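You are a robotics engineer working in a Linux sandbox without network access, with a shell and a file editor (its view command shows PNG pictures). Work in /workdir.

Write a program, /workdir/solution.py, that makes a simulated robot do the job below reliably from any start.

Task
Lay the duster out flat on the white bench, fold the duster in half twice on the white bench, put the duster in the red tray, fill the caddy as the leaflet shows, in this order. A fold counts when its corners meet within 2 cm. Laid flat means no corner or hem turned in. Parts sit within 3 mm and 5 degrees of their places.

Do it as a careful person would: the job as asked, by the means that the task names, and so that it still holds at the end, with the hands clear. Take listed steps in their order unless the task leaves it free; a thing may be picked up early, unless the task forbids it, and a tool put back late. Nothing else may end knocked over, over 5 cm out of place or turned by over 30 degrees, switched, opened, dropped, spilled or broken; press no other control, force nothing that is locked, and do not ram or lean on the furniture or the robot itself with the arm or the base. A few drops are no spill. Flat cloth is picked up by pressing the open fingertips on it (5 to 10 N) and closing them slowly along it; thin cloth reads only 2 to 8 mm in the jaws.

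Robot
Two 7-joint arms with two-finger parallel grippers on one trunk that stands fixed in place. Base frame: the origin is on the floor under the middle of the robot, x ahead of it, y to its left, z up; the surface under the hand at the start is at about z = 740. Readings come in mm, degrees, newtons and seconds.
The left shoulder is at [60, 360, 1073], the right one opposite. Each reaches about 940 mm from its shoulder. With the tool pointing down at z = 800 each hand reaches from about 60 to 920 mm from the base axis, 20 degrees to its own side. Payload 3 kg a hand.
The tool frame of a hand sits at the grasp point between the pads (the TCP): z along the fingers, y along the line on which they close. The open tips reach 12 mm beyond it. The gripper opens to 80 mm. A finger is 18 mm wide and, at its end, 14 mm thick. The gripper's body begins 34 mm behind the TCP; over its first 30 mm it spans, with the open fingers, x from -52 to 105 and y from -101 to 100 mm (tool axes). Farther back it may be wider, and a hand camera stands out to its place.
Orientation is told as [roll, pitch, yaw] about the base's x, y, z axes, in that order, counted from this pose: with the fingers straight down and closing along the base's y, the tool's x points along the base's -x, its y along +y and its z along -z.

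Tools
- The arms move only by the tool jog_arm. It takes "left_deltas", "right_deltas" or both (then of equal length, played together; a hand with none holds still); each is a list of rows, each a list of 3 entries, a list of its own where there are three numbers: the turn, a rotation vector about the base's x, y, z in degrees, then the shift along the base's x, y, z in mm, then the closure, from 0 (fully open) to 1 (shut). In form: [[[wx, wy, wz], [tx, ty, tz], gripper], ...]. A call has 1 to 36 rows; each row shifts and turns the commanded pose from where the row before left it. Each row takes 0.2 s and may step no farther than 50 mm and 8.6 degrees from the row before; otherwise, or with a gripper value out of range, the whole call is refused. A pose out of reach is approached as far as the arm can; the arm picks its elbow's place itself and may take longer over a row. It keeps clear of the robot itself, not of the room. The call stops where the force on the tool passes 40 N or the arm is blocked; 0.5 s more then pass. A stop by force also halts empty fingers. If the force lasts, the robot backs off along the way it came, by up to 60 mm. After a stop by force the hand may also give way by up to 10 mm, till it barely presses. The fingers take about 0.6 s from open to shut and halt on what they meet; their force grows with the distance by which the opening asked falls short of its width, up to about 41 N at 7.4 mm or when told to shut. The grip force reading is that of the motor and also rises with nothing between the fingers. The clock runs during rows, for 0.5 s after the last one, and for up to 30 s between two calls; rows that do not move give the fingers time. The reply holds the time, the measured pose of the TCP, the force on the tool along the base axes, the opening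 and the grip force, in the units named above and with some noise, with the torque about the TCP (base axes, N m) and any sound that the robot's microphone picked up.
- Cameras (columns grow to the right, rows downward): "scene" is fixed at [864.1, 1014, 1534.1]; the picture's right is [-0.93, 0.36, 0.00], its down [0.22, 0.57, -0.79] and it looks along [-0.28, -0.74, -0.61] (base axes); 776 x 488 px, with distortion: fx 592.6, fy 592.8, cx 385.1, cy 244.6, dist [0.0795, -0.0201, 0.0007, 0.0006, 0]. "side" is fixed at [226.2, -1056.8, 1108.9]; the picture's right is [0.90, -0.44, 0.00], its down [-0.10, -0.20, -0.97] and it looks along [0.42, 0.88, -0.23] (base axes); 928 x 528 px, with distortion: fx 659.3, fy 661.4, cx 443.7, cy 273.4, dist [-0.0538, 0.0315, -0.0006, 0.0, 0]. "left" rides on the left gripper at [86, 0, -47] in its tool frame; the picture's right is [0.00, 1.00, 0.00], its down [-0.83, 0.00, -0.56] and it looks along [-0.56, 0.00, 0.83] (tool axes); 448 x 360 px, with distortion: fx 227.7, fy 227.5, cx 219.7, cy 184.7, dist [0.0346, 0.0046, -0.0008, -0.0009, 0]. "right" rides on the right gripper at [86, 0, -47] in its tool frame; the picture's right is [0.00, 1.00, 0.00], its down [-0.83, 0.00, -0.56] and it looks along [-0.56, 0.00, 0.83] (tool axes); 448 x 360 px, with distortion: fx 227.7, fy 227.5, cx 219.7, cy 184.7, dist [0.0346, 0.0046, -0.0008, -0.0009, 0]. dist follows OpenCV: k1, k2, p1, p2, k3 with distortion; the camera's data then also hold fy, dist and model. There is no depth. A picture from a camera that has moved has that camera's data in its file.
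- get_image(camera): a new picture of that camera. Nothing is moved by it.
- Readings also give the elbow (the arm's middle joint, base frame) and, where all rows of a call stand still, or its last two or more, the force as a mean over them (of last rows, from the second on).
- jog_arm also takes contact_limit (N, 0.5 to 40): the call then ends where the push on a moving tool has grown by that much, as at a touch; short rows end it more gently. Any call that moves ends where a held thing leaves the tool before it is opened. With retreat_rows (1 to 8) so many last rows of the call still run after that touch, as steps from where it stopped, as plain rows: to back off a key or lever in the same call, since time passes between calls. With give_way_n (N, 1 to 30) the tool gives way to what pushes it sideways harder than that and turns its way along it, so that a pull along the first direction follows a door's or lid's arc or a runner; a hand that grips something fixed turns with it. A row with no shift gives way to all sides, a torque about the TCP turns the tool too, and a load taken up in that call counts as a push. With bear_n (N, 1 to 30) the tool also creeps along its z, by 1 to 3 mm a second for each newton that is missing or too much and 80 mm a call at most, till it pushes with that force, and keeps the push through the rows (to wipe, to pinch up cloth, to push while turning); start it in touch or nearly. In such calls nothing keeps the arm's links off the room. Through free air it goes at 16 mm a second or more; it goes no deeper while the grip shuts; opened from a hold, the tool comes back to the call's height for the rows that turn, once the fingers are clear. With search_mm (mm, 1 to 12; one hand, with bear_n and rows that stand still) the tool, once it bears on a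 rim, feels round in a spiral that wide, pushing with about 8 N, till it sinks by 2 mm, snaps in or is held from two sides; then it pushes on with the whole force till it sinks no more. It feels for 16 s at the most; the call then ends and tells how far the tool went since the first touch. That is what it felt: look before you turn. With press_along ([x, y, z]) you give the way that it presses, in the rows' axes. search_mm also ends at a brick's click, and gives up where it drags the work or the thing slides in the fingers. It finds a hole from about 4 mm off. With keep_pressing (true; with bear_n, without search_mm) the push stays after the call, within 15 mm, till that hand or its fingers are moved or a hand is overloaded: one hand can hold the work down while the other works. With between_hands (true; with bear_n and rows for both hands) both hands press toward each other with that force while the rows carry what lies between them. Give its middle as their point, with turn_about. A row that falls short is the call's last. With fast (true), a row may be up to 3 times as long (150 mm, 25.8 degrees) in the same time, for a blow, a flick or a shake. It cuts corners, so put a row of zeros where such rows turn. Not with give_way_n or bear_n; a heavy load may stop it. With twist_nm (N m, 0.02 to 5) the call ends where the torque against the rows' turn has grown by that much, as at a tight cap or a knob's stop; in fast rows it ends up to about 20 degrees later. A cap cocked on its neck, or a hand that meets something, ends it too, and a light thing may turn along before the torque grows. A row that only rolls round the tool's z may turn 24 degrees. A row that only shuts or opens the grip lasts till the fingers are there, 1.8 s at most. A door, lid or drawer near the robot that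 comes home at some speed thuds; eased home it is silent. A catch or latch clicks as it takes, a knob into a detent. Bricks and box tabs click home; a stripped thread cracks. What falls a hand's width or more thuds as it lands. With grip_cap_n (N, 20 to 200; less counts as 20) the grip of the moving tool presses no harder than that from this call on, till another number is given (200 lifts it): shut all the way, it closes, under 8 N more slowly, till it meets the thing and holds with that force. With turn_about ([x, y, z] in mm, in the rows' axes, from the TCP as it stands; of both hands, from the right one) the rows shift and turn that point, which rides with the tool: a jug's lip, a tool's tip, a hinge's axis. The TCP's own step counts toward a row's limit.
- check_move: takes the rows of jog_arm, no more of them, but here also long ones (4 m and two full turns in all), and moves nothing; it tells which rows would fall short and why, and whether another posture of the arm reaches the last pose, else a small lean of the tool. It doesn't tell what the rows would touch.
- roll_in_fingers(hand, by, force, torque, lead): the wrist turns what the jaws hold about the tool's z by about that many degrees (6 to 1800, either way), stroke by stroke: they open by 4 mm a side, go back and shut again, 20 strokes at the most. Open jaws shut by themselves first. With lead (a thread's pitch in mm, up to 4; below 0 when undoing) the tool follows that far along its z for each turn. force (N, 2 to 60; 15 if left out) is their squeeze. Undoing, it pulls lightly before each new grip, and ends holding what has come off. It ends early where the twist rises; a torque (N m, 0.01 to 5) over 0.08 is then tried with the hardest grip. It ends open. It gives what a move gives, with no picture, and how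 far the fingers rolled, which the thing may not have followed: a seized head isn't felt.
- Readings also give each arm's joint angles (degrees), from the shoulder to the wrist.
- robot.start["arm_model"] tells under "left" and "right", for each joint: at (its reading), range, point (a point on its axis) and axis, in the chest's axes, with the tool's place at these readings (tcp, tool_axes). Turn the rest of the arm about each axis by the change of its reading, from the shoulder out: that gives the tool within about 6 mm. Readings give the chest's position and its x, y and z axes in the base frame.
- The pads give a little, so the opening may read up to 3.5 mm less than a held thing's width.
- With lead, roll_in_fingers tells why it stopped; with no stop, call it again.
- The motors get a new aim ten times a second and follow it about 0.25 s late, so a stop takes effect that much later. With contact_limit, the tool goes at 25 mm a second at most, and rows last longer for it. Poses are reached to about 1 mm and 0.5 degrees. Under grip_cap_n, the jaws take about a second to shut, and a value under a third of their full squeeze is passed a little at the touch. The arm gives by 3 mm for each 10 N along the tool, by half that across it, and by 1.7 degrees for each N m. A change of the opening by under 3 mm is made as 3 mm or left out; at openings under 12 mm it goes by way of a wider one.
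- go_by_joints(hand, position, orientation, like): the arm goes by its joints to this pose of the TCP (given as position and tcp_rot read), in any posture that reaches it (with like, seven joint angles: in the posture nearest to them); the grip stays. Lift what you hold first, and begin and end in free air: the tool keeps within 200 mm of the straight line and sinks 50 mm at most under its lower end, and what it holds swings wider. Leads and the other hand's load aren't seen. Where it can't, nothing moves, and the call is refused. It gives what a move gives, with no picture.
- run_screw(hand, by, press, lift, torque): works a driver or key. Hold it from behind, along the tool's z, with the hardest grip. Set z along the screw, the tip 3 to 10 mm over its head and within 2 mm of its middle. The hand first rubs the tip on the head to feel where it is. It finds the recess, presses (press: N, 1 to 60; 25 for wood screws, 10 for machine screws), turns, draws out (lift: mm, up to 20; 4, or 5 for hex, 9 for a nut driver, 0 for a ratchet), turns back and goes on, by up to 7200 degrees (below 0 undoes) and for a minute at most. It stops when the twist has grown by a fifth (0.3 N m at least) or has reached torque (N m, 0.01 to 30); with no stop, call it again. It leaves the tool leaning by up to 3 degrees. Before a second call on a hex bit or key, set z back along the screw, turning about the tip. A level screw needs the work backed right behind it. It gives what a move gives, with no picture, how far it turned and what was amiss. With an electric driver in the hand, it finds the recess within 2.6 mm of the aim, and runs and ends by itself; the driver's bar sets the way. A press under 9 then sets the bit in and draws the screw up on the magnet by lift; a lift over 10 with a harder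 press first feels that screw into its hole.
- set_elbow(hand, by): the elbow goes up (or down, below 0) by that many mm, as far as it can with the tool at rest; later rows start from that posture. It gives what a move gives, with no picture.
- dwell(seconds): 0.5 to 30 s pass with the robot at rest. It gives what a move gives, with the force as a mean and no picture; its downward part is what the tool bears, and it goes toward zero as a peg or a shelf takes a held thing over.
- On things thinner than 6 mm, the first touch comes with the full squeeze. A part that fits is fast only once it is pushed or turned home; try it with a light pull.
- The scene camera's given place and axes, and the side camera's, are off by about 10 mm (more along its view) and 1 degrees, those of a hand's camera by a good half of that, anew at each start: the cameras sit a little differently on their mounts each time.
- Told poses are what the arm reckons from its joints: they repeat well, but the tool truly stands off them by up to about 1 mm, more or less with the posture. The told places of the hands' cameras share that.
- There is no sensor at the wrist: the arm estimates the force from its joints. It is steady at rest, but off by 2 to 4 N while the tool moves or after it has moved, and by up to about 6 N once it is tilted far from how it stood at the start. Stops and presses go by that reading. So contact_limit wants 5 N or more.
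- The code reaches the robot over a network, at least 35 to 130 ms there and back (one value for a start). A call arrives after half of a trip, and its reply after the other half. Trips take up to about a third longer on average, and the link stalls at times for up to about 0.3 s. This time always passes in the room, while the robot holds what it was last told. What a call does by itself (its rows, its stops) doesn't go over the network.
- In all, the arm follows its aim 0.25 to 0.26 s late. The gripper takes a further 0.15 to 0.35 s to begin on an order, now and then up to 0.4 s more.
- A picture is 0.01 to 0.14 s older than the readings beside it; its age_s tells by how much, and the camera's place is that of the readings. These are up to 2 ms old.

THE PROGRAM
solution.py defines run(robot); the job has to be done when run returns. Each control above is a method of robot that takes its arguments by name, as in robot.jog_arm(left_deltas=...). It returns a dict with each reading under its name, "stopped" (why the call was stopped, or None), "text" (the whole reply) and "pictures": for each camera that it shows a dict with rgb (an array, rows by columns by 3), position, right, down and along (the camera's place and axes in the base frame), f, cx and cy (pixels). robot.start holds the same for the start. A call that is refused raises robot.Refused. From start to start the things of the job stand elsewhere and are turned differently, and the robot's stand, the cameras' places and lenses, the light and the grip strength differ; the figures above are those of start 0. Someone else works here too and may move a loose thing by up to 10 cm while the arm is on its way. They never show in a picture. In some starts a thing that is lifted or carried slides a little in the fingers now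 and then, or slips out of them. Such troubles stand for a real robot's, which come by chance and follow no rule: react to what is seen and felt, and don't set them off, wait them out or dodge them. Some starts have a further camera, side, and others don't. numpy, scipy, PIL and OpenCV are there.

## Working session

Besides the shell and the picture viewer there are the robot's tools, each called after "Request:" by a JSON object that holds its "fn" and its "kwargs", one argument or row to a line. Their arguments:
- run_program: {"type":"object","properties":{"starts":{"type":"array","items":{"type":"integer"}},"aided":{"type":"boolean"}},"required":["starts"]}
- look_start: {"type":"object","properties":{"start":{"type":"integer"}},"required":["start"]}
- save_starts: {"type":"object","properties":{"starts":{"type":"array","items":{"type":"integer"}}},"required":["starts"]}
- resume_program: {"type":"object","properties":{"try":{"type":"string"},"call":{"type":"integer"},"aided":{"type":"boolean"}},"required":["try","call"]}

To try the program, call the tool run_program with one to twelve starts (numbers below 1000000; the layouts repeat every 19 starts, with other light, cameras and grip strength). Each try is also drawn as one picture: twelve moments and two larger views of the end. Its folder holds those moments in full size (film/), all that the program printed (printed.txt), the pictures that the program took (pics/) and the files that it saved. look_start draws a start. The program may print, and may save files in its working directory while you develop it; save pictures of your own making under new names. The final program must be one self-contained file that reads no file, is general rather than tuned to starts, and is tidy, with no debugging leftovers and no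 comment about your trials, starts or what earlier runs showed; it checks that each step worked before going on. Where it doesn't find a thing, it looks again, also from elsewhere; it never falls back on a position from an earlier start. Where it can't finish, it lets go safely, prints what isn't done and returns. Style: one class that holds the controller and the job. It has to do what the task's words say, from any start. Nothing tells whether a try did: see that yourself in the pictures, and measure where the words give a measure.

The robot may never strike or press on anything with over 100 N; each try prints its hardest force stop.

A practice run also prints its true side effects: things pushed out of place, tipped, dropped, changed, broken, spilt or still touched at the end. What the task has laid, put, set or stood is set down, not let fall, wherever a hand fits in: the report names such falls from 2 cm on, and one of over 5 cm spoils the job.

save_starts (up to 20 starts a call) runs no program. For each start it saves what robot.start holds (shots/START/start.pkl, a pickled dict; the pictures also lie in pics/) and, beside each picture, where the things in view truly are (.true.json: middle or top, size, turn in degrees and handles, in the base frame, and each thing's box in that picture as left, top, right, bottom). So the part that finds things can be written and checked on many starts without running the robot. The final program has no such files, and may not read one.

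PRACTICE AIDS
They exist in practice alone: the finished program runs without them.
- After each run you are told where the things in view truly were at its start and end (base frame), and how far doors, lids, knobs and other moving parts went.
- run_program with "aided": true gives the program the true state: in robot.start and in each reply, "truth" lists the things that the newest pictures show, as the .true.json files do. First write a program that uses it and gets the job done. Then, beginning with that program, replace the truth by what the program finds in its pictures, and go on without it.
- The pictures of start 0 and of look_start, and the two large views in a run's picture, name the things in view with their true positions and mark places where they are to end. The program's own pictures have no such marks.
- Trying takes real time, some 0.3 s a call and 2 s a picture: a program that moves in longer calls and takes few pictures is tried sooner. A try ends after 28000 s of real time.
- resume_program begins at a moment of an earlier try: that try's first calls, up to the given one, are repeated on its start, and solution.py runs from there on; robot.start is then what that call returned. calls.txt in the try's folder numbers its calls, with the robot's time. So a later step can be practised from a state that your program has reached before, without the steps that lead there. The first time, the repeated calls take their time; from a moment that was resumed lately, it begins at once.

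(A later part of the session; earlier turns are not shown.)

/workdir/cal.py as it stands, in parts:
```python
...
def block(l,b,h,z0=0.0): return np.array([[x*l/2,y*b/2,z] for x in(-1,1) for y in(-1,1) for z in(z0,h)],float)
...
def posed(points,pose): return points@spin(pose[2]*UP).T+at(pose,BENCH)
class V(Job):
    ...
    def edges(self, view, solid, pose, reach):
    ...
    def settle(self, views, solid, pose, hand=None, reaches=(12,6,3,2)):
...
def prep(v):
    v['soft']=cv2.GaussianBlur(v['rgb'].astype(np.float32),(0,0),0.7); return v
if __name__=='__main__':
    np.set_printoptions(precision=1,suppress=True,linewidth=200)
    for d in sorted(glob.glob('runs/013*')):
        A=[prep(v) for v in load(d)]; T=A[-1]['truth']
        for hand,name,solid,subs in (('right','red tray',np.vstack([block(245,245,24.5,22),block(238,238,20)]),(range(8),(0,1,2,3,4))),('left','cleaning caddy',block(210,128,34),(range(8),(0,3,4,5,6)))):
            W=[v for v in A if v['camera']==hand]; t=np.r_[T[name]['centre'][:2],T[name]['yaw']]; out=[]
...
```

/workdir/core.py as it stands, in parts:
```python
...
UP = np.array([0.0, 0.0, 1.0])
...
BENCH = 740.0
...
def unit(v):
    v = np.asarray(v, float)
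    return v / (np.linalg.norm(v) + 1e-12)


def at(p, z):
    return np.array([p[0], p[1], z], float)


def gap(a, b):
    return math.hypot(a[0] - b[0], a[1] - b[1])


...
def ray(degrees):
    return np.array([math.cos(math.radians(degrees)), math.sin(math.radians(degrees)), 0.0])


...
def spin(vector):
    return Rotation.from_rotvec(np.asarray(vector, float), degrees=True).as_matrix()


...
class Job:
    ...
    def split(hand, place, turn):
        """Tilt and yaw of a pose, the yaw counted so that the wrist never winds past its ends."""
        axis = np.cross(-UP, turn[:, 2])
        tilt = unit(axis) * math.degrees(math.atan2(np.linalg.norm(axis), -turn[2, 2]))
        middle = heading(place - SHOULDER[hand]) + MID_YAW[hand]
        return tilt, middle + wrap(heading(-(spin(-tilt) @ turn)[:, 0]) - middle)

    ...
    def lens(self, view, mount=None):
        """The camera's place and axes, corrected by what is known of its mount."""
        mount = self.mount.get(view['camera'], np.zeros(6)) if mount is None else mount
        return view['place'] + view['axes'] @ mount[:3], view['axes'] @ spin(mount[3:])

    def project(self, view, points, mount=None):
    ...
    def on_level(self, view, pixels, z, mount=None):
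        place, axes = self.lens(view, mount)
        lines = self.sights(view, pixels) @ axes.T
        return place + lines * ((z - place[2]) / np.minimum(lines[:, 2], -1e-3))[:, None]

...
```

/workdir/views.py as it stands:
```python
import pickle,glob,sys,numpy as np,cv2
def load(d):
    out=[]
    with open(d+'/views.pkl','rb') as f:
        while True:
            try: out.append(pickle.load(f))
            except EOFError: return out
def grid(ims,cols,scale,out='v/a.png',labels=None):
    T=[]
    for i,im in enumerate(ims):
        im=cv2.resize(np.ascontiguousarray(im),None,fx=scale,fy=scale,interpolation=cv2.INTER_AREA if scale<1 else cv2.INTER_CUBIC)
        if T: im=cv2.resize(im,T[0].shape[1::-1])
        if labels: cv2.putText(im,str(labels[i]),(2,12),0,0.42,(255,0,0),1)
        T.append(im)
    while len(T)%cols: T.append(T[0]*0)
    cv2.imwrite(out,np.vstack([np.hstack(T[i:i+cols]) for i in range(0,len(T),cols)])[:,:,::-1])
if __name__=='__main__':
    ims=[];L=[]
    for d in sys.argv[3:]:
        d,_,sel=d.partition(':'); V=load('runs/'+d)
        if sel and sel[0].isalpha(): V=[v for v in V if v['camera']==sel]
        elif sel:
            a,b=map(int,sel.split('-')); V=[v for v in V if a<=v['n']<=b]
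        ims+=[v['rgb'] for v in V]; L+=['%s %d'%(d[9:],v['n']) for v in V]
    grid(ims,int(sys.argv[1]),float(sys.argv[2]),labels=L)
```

```bash
cd /workdir; cat > t1.py <<'E'
from cal import *
import matplotlib
E
cat > t1.py <<'E'
from cal import *
np.set_printoptions(precision=2,suppress=True,linewidth=200)
solid=np.vstack([block(245,245,24.5,22),block(238,238,20)]); R=[]; ims=[]; cad=[]
for d in sorted(glob.glob('runs/013*')):
    A=[prep(v) for v in load(d)]; T=A[-1]['truth']; W=[v for v in A if v['camera']=='right']; t=np.r_[T['red tray']['centre'][:2],0]
    j=V(); x,_,_=j.settle(W,solid,t,'right')
    for k,v in enumerate(W):
        p,n,s=j.edges(v,solid,x[:3],3); w=j.on_level(v,s,764.5)-at(x,0); w=w@spin(x[2]*UP); c=j.lens(v)[0]
        R+=[(a[0],a[1],k,gap(c,x)) for a,b in zip(w,p) if b[2]>21]
    v=W[1]; g=(np.arange(560)-279.5)/2; P=posed(np.stack([-g[:,None]+0*g,-g+0*g[:,None],np.full((560,560),24.5)],-1),x); uv=j.project(v,P).astype(np.float32); ims.append(cv2.remap(v['rgb'],uv[...,0],uv[...,1],cv2.INTER_CUBIC).astype(float))
    W=[v for v in A if v['camera']=='left']; t=np.r_[T['cleaning caddy']['centre'][:2],T['cleaning caddy']['yaw']]; x,_,_=j.settle(W,block(210,128,34),t,'left')
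    for v in W[3:7]:
        P=posed(np.stack([g+0*g[:,None],-g[:,None]+0*g,np.full((560,560),34)],-1)*[.8,.8,1],x); uv=j.project(v,P).astype(np.float32); im=cv2.remap(v['rgb'],uv[...,0],uv[...,1],cv2.INTER_CUBIC).astype(float); cad.append(im/np.median(im[250:310,100:460])*150)
R=np.array(R)
for ax in (0,1):
    for sg in (-1,1):
        m=(R[:,ax]*sg>118)&(np.abs(R[:,1-ax])<112); print(ax,sg,np.array([np.median(sg*R[m&(np.abs(R[:,1-ax]-u)<14),ax]) for u in range(-98,99,28)]),'by view',np.array([np.median(sg*R[m&(R[:,2]==k),ax]) for k in range(8)]))
C=np.median(cad,0); np.save('v/caddy.npy',C)
cv2.imwrite('v/a.png',np.clip(np.hstack([np.mean(ims,0),C]),0,255).astype(np.uint8)[:,:,::-1])
E
python3 t1.py 2>&1 | grep -v -i warn
```

```text
0 -1 [121.55 121.62 121.58 121.65 121.71 121.73 121.7  121.68] by view [121.09 121.92 121.61 121.55 121.96 121.78 121.46 121.38]
0 1 [121.6  121.69 121.64 121.61 121.57 121.51 121.48 121.47] by view [121.47 121.85 121.4  122.12 121.32 121.59 120.67 121.56]
1 -1 [121.46 121.47 121.46 121.55 121.66 121.65 121.72 121.72] by view [121.21 121.69 122.25 121.13 125.73 121.62 121.15 121.58]
1 1 [121.49 121.6  121.57 121.47 121.46 121.53 121.41 121.38] by view [120.52 121.88 120.9  120.96 120.97 121.71 121.16 121.8 ]
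```

View /workdir/v/a.png

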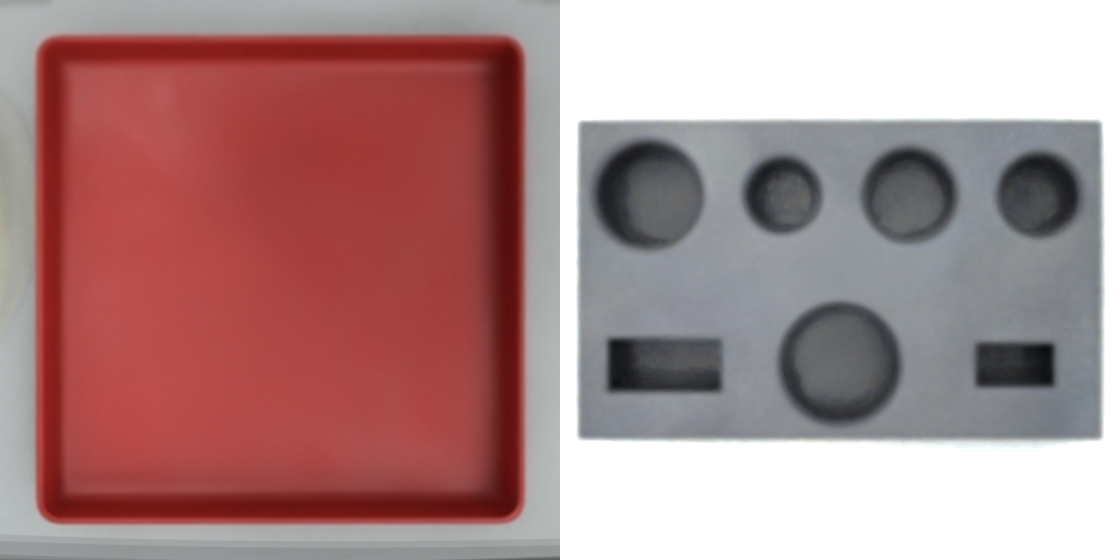

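```bash
cd /workdir; cat > t2.py <<'E'
from cal import *
np.set_printoptions(precision=2,suppress=True,linewidth=200)
C=np.load('v/caddy.npy').mean(2)
def prof(p,n,rng): 
    q=np.array([[280-.5-(p[1]+n[1]*r)/.4,280-.5+(p[0]+n[0]*r)/.4] for r in rng]); return map_coordinates(C,q.T,order=1)
def edge(p,n):
    r=np.arange(-3,3.01,.1); g=np.gradient(cv2.GaussianBlur(prof(p,n,r),(0,0),3).ravel()); return r[np.argmax(g)]
for name,c,r in (('bottle',(-76,34),21.5),('tube',(-23,34),15),('can',(28,34),18.5),('loupe',(80,34),16.5),('pot',(0,-34),24)):
    a=np.arange(0,360,10); e=np.array([edge(np.array(c)+ray(k)[:2]*r,ray(k)) for k in a]); s=np.linalg.lstsq(np.c_[np.cos(np.radians(a)),np.sin(np.radians(a)),a*0+1],e,rcond=None)[0]; print(name,np.array(c)+s[:2],'d',2*(r+s[2]))
for name,c,l,b in (('block',(-70,-34),45.5,21.5),('brush',(70,-34),31.5,17.5)):
    e=[np.mean([edge(np.array(c)+np.array(n)*[l/2,b/2]+np.array(n[::-1])*u,n) for u in(-5,0,5)]) for n in((1,0),(-1,0),(0,1),(0,-1))]; print(name,c[0]+(e[0]-e[1])/2,c[1]+(e[2]-e[3])/2,l+e[0]+e[1],b+e[2]+e[3])
D=[]
for d in sorted(glob.glob('runs/013*')):
    A=[prep(v) for v in load(d)]; T=A[-1]['truth']; D.append(([v for v in A if v['camera']=='right'],np.r_[T['red tray']['centre'][:2],0]))
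for top,h,bot in ((243,24.5,238),(243,24.5,243),(244,23,236),(244,23,240),(244,23,244),(245,21,240)):
  for sub in (range(8),(0,1,2,3,5)):
    solid=np.vstack([block(top,top,h,h-2),block(bot,bot,h-3)]); o=[]
    for W,t in D:
        j=V(); x,med,inl=j.settle([W[k] for k in sub],solid,t,'right'); o.append(np.r_[x[:3]-t,x[3],x[6],x[7:],med,inl])
    print(top,h,bot,len(sub),np.mean(o,0),np.std(o,0)[:3])
E
python3 t2.py
```

```text
bottle [-75.97  33.77] d 43.37222222222223
tube [-22.5  33.6] d 30.650000000000006
can [27.56 33.49] d 38.13888888888889
loupe [79.02 34.03] d 33.31111111111112
pot [ -0.04 -33.2 ] d 48.82777777777778
block -69.93333333333334 -33.666666666666664 45.50000000000001 21.900000000000006
brush 70.0 -34.13333333333333 31.16666666666667 17.300000000000004
243 24.5 238 8 [ 0.21  0.39 -0.52 -0.31  1.89  0.21 -0.25  0.63  0.24  0.89] [0.96 1.21 0.1 ]
243 24.5 238 5 [ 0.28  0.27 -0.46 -0.36  2.16  0.23 -0.15  0.6   0.22  0.94] [0.94 1.19 0.36]
243 24.5 243 8 [ 0.21  0.39 -0.54 -0.28  1.82  0.21 -0.26  0.66  0.23  0.91] [0.96 1.21 0.1 ]
243 24.5 243 5 [ 0.28  0.27 -0.46 -0.36  2.16  0.23 -0.15  0.6   0.22  0.94] [0.94 1.19 0.36]
244 23 236 8 [ 0.22  0.41 -0.33 -0.46  2.76  0.28 -0.22  0.45  0.23  0.91] [0.97 1.21 0.1 ]
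244 23 236 5 [ 0.21  0.35 -0.46 -0.54  3.    0.25 -0.18  0.6   0.22  0.95] [0.93 1.21 0.32]
244 23 240 8 [ 0.22  0.41 -0.35 -0.44  2.68  0.28 -0.22  0.48  0.23  0.91] [0.97 1.22 0.1 ]
244 23 240 5 [ 0.21  0.35 -0.46 -0.54  3.    0.25 -0.18  0.6   0.22  0.95] [0.93 1.21 0.32]
244 23 244 8 [ 0.22  0.41 -0.35 -0.44  2.69  0.28 -0.22  0.48  0.22  0.94] [0.97 1.21 0.08]
244 23 244 5 [ 0.21  0.35 -0.46 -0.54  3.    0.25 -0.18  0.6   0.22  0.95] [0.93 1.21 0.32]
245 21 240 8 [ 0.24  0.47 -0.13 -0.61  4.06  0.35 -0.17  0.26  0.24  0.92] [0.97 1.21 0.12]
245 21 240 5 [ 0.13  0.45 -0.49 -0.7   4.28  0.25 -0.22  0.63  0.2   0.96] [0.94 1.21 0.29]
```

```bash
cd /workdir; cat > t3.py <<'E'
from cal import *
import pickle
np.set_printoptions(precision=2,suppress=True,linewidth=220)
S={'bottle':(20,105),'tube':(13,102),'can':(17,108),'loupe':(15,58),'block':(10,65),'pot':(22,60),'brush':(8,82)}
D=[];crops={k:[] for k in S}
for d in sorted(glob.glob('runs/013*')):
    A=[prep(v) for v in load(d)]; T=A[-1]['truth']; W=[v for v in A if v['camera']=='left']; t=np.r_[T['cleaning caddy']['centre'][:2],T['cleaning caddy']['yaw']]
    j=V(); x,_,_=j.settle(W,block(210,128,34),t,'left'); D.append((d,j.mount['left'],x))
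    for v in W:
        for k,th in T.items():
            k=k.split()[-1]
            if k not in S: continue
            p=at(th['centre'],740); c=j.lens(v)[0]; e=unit(c-p-UP*50); el=np.degrees(np.arcsin(e[2])); r=np.cross(UP,unit(at(e,0))); u=np.cross(e,r)
            uv0=j.project(v,p+UP*50)
            if not(30<uv0[0]<418 and 30<uv0[1]<235): continue
            g=(np.arange(130)-64.5); P=p+UP*50+r*(np.arange(70)-34.5)[None,:,None]-u*g[:,None,None]; uv=j.project(v,P).astype(np.float32)
            crops[k].append((el+np.linalg.norm(c-p)/12,cv2.remap(v['rgb'],uv[...,0],uv[...,1],cv2.INTER_CUBIC),el))
pickle.dump(D,open('v/cal13.pkl','wb'))
ims=[];L=[]
for k in S:
    c=sorted(crops[k],key=lambda a:a[0])[:3]+sorted(crops[k],key=lambda a:-a[2])[:1]; ims+=[a[1] for a in c]; L+=['%d'%a[2] for a in c]
grid(ims,14,1.9,labels=L)
E
python3 t3.py
```

```text
(no output)
```

View /workdir/v/a.png

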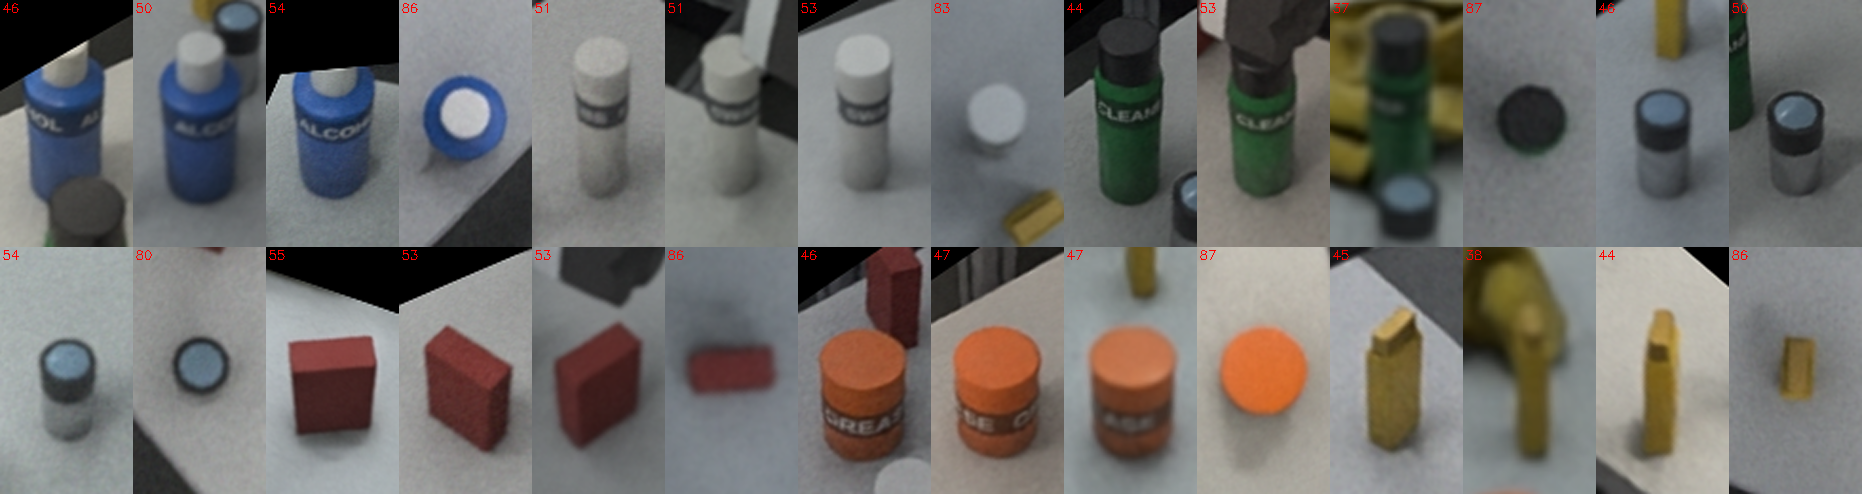

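```bash
cd /workdir; cat > t4.py <<'E'
from cal import *
import pickle
np.set_printoptions(precision=2,suppress=True,linewidth=250)
def tones(j,view):
    soft=view['soft']+4; h,w=soft.shape[:2]
    ys,xs=np.mgrid[0:h,0:w]; x,y=xs/w-.5,ys/h-.5
    terms=np.stack([x*0+1,x,y,x*x,x*y,y*y],-1)
    pix=np.c_[xs[:250:6,::6].ravel(),ys[:250:6,::6].ravel()]; P=j.on_level(view,pix,BENCH); c=np.log(soft[pix[:,1],pix[:,0]]); A=terms[pix[:,1],pix[:,0]]
    ok=(P[:,0]>260)&(P[:,0]<900)&(np.abs(P[:,1])<600)&(np.ptp(c,axis=1)<0.3)
    keep=ok&(c.mean(1)>np.percentile(c[ok].mean(1),70)-0.25)
    for _ in range(3):
        co=np.linalg.solve(A[keep].T@A[keep]+np.diag([0,1,1,1,1,1])*0.3,A[keep].T@c[keep]); keep=ok&(np.abs(c-A@co).max(1)<0.15)
    rel=soft/np.exp(terms@co); s=rel.sum(2)
    return np.stack([np.log(s/3),(rel[...,0]-rel[...,1])/s,(rel[...,0]+rel[...,1]-2*rel[...,2])/s/2],-1).astype(np.float32)
if __name__=='__main__':
  S={'bottle':(20,105),'tube':(12.5,102),'can':(17,108),'loupe':(15,58),'block':(10,65),'pot':(22,60),'brush':(8,82)}
  side={k:[] for k in S}; top={k:[] for k in S}; cad=[]; tr=[]
  for d,m,x in pickle.load(open('v/cal13.pkl','rb')):
    A=[prep(v) for v in load(d)]; T=A[-1]['truth']; j=V(); j.mount['left']=m
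    for v in A:
        F=tones(j,v); get=lambda P:cv2.remap(F,*j.project(v,np.array(P)[None]).astype(np.float32).transpose(2,0,1),cv2.INTER_LINEAR)[0]
        if v['camera']=='right': tr.append(get([at(T['red tray']['centre'],744)])[0]); continue
        uv=j.project(v,at(x,770))
        if 80<uv[0]<360 and 60<uv[1]<200: cad.append(get(posed(np.array([[40,0,34],[-76,34,34],[-70,-34,34]]),x)))
        for k,th in T.items():
            k=k.split()[-1]
            if k not in S: continue
            p=at(th['centre'],740); c=j.lens(v)[0]; e=unit(c-p-UP*50); uv0=j.project(v,p+UP*50); r,h=S[k]
            if not(40<uv0[0]<408 and 40<uv0[1]<225): continue
            top[k].append(get([p+UP*h+np.cross(UP,unit(at(e,0)))*q for q in(0,6,10,13,17,22)]))
            if e[2]<0.85: side[k].append(get([p+unit(at(e,0))*r+UP*z for z in range(5,h,6)]))
  for k in S:
    print(k,'side',len(side[k])); M=np.median(side[k],0).T; print(M); print('  sd',(np.subtract(*np.percentile(side[k],[90,10],0))/2.56).mean(0)); print('  top',np.median(top[k],0).tolist().__repr__()[:0],np.median(top[k],0).T.ravel(),'sd',(np.subtract(*np.percentile(top[k],[90,10],0))/2.56)[0])
  print('caddy',np.median(cad,0),np.std(cad,0)); print('tray',np.median(tr,0),np.std(tr,0))
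E
python3 t4.py
```

```text
bottle side 16
[[-0.92 -1.05 -0.98 -0.95 -0.93 -0.89 -0.86 -0.84 -0.86 -0.98 -0.88 -0.94 -1.13 -0.67 -0.45 -0.51 -0.55]
 [-0.03 -0.06 -0.06 -0.06 -0.06 -0.06 -0.06 -0.06 -0.06 -0.05 -0.03 -0.03 -0.07 -0.09 -0.09 -0.06 -0.01]
 [-0.08 -0.15 -0.16 -0.16 -0.17 -0.16 -0.17 -0.17 -0.17 -0.15 -0.08 -0.07 -0.19 -0.23 -0.21 -0.17 -0.04]]
  sd [0.15 0.01 0.02]
  top  [ 0.19  0.19  0.04 -0.33 -0.06 -0.01  0.    0.   -0.   -0.03 -0.01 -0.    0.01  0.01 -0.01 -0.08 -0.02 -0.  ] sd [0.04 0.   0.  ]
tube side 10
[[-0.61 -0.53 -0.5  -0.47 -0.43 -0.42 -0.4  -0.4  -0.4  -0.41 -0.68 -0.7  -0.82 -0.55 -0.45 -0.44 -0.09]
 [ 0.    0.    0.    0.    0.    0.    0.    0.    0.    0.    0.   -0.   -0.    0.    0.    0.01  0.  ]
 [ 0.01  0.01  0.01  0.01  0.01  0.01  0.01  0.01  0.01  0.01  0.   -0.   -0.    0.01  0.01  0.01  0.01]]
  sd [0.16 0.   0.01]
  top  [ 0.2   0.21  0.2   0.05 -0.09 -0.06  0.    0.    0.    0.    0.    0.    0.01  0.01  0.01  0.    0.    0.  ] sd [0.05 0.   0.  ]
can side 17
[[-1.12 -1.29 -1.21 -1.16 -1.13 -1.1  -1.08 -1.08 -1.11 -1.16 -1.22 -0.93 -1.28 -1.33 -1.35 -1.44 -1.46 -1.39]
 [-0.07 -0.12 -0.13 -0.13 -0.14 -0.14 -0.15 -0.15 -0.15 -0.14 -0.11 -0.05 -0.11 -0.19 -0.17 -0.06 -0.01 -0.  ]
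 [ 0.02  0.03  0.03  0.03  0.04  0.04  0.04  0.04  0.04  0.04  0.03  0.02  0.03  0.05  0.04  0.01 -0.   -0.  ]]
  sd [0.12 0.02 0.01]
  top  [-0.89 -0.86 -0.86 -0.79 -0.11 -0.01  0.    0.    0.    0.    0.    0.   -0.01 -0.01 -0.   -0.    0.    0.  ] sd [0.23 0.   0.  ]
loupe side 17
[[-0.89 -0.75 -0.65 -0.57 -0.46 -0.44 -0.69 -1.25 -1.33]
 [-0.   -0.   -0.   -0.   -0.   -0.    0.   -0.    0.  ]
 [-0.   -0.   -0.   -0.   -0.   -0.   -0.   -0.   -0.  ]]
  sd [0.13 0.   0.  ]
  top  [-0.19 -0.19 -0.35 -0.58 -0.11 -0.04 -0.05 -0.05 -0.04 -0.02 -0.   -0.   -0.07 -0.07 -0.05 -0.03 -0.   -0.  ] sd [0.1  0.01 0.01]
block side 11
[[-1.18 -1.17 -1.16 -1.15 -1.14 -1.15 -1.12 -1.   -0.88 -0.77]
 [ 0.21  0.23  0.23  0.23  0.24  0.24  0.24  0.25  0.25  0.26]
 [ 0.11  0.12  0.12  0.12  0.13  0.13  0.14  0.14  0.14  0.14]]
  sd [0.17 0.01 0.01]
  top  [-0.68 -0.68 -0.66 -0.63 -0.39 -0.14  0.27  0.27  0.25  0.18  0.07  0.01  0.15  0.15  0.13  0.1   0.04  0.01] sd [0.04 0.01 0.  ]
pot side 13
[[-0.99 -0.92 -0.89 -0.9  -0.76 -0.86 -0.81 -0.75 -0.71 -0.49]
 [ 0.17  0.21  0.2   0.13  0.06  0.11  0.22  0.26  0.27  0.27]
 [ 0.16  0.19  0.18  0.12  0.06  0.11  0.21  0.23  0.25  0.25]]
  sd [0.12 0.02 0.02]
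  top  [-0.25 -0.24 -0.23 -0.24 -0.24 -0.18  0.24  0.24  0.24  0.24  0.24  0.12  0.24  0.24  0.24  0.23  0.23  0.11] sd [0.07 0.03 0.04]
brush side 16
[[-0.81 -0.79 -0.76 -0.73 -0.72 -0.68 -0.68 -0.67 -0.68 -0.69 -0.74 -0.82 -0.7 ]
 [ 0.07  0.07  0.07  0.07  0.08  0.07  0.08  0.08  0.08  0.08  0.08  0.09  0.09]
 [ 0.21  0.22  0.23  0.23  0.23  0.23  0.24  0.24  0.24  0.25  0.26  0.26  0.23]]
  sd [0.1  0.01 0.02]
  top  [-0.18 -0.22 -0.17 -0.1  -0.01 -0.    0.08  0.07  0.04  0.01  0.    0.    0.19  0.19  0.11  0.03  0.    0.  ] sd [0.12 0.01 0.01]
caddy [[-0.8  -0.   -0.02]
 [-1.27 -0.   -0.02]
 [-1.53 -0.   -0.02]] [[0.11 0.   0.  ]
 [0.51 0.01 0.01]
 [0.71 0.01 0.02]]
tray [-0.49  0.31  0.16] [0.06 0.02 0.01]
```

```bash
cd /workdir; cat > t5.py <<'E'
from cal import *
import pickle
ims=[]
for d,m,x in pickle.load(open('v/cal13.pkl','rb')):
    A=[prep(v) for v in load(d) if v['camera']=='left']; T=A[-1]['truth']; j=V(); j.mount['left']=m; L=T['leaflet']; pose=np.r_[L['centre'][:2],L['yaw']]
    u=np.arange(-230,230,1.); s=np.arange(280,-20,-1.)
    P=posed(np.stack([u+0*s[:,None],-96.5*(1-s[:,None]/265)+0*u,s[:,None]+0*u],-1),pose)
    for v in A:
        uv=j.project(v,P).astype(np.float32); im=cv2.remap(v['rgb'],uv[...,0],uv[...,1],cv2.INTER_CUBIC).astype(float); im[(uv[...,1]>245)|(uv<0).any(-1)|(uv[...,0]>447)]=np.nan; ims.append(im)
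import warnings; warnings.simplefilter('ignore')
M=np.nan_to_num(np.nanmedian(ims,0)); cv2.imwrite('v/a.png',cv2.resize(M.astype(np.uint8),None,fx=2,fy=2)[:,:,::-1]); print(L)
E
python3 t5.py
```

```text
{'name': 'leaflet', 'centre': [975.0, 285.0, 873.0], 'size': [420.0, 193.0, 265.0], 'yaw': -93.0, 'tilt': 0, 'foot_top_z': [740.0, 1005.0]}
```

View /workdir/v/a.png

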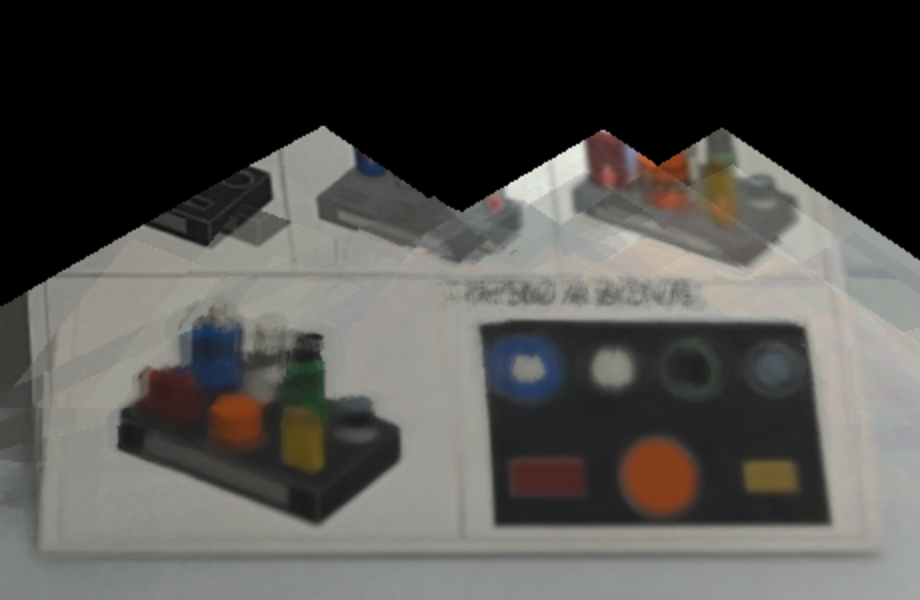

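```bash
cd /workdir; cat > t5.py <<'E'
from cal import *
import pickle, warnings; warnings.simplefilter('ignore')
DD=[]
for d,m,x in pickle.load(open('v/cal13.pkl','rb')):
    A=[prep(v) for v in load(d) if v['camera']=='left']; DD.append((A,m))
def face(foot,ridge,st):
  ims=[]
  for A,m in DD:
    T=A[-1]['truth']; j=V(); j.mount['left']=m; L=T['leaflet']; pose=np.r_[L['centre'][:2],L['yaw']]
    u=np.arange(-230,230,st); s=np.arange(180,-20,-st)
    P=posed(np.stack([u+0*s[:,None],foot+(ridge-foot)*s[:,None]/265+0*u,s[:,None]+0*u],-1),pose)
    for v in A:
        uv=j.project(v,P).astype(np.float32); im=cv2.remap(v['rgb'],uv[...,0],uv[...,1],cv2.INTER_CUBIC).astype(np.float32); im[(uv[...,1]>245)|(uv<0).any(-1)|(uv[...,0]>447)]=np.nan; ims.append(im)
  return np.array(ims)
best=[]
for foot in (-96.5,-92):
  for ridge in (20,35,50,65,80,96):
    I=face(foot,ridge,4.); best.append((np.nanmean(np.nanstd(I[:,15:44,10:-10],0)),foot,ridge))
print(best); _,foot,ridge=min(best)
M=np.nan_to_num(np.nanmedian(face(foot,ridge,1.),0)); cv2.imwrite('v/a.png',cv2.resize(M.astype(np.uint8),None,fx=2,fy=2)[:,:,::-1])
E
python3 t5.py
```

```text
[(np.float32(16.476576), -96.5, 20), (np.float32(15.000381), -96.5, 35), (np.float32(14.431774), -96.5, 50), (np.float32(15.68729), -96.5, 65), (np.float32(17.045383), -96.5, 80), (np.float32(18.491282), -96.5, 96), (np.float32(15.68937), -92, 20), (np.float32(14.882532), -92, 35), (np.float32(15.710838), -92, 50), (np.float32(17.284597), -92, 65), (np.float32(18.593), -92, 80), (np.float32(19.830082), -92, 96)]
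```

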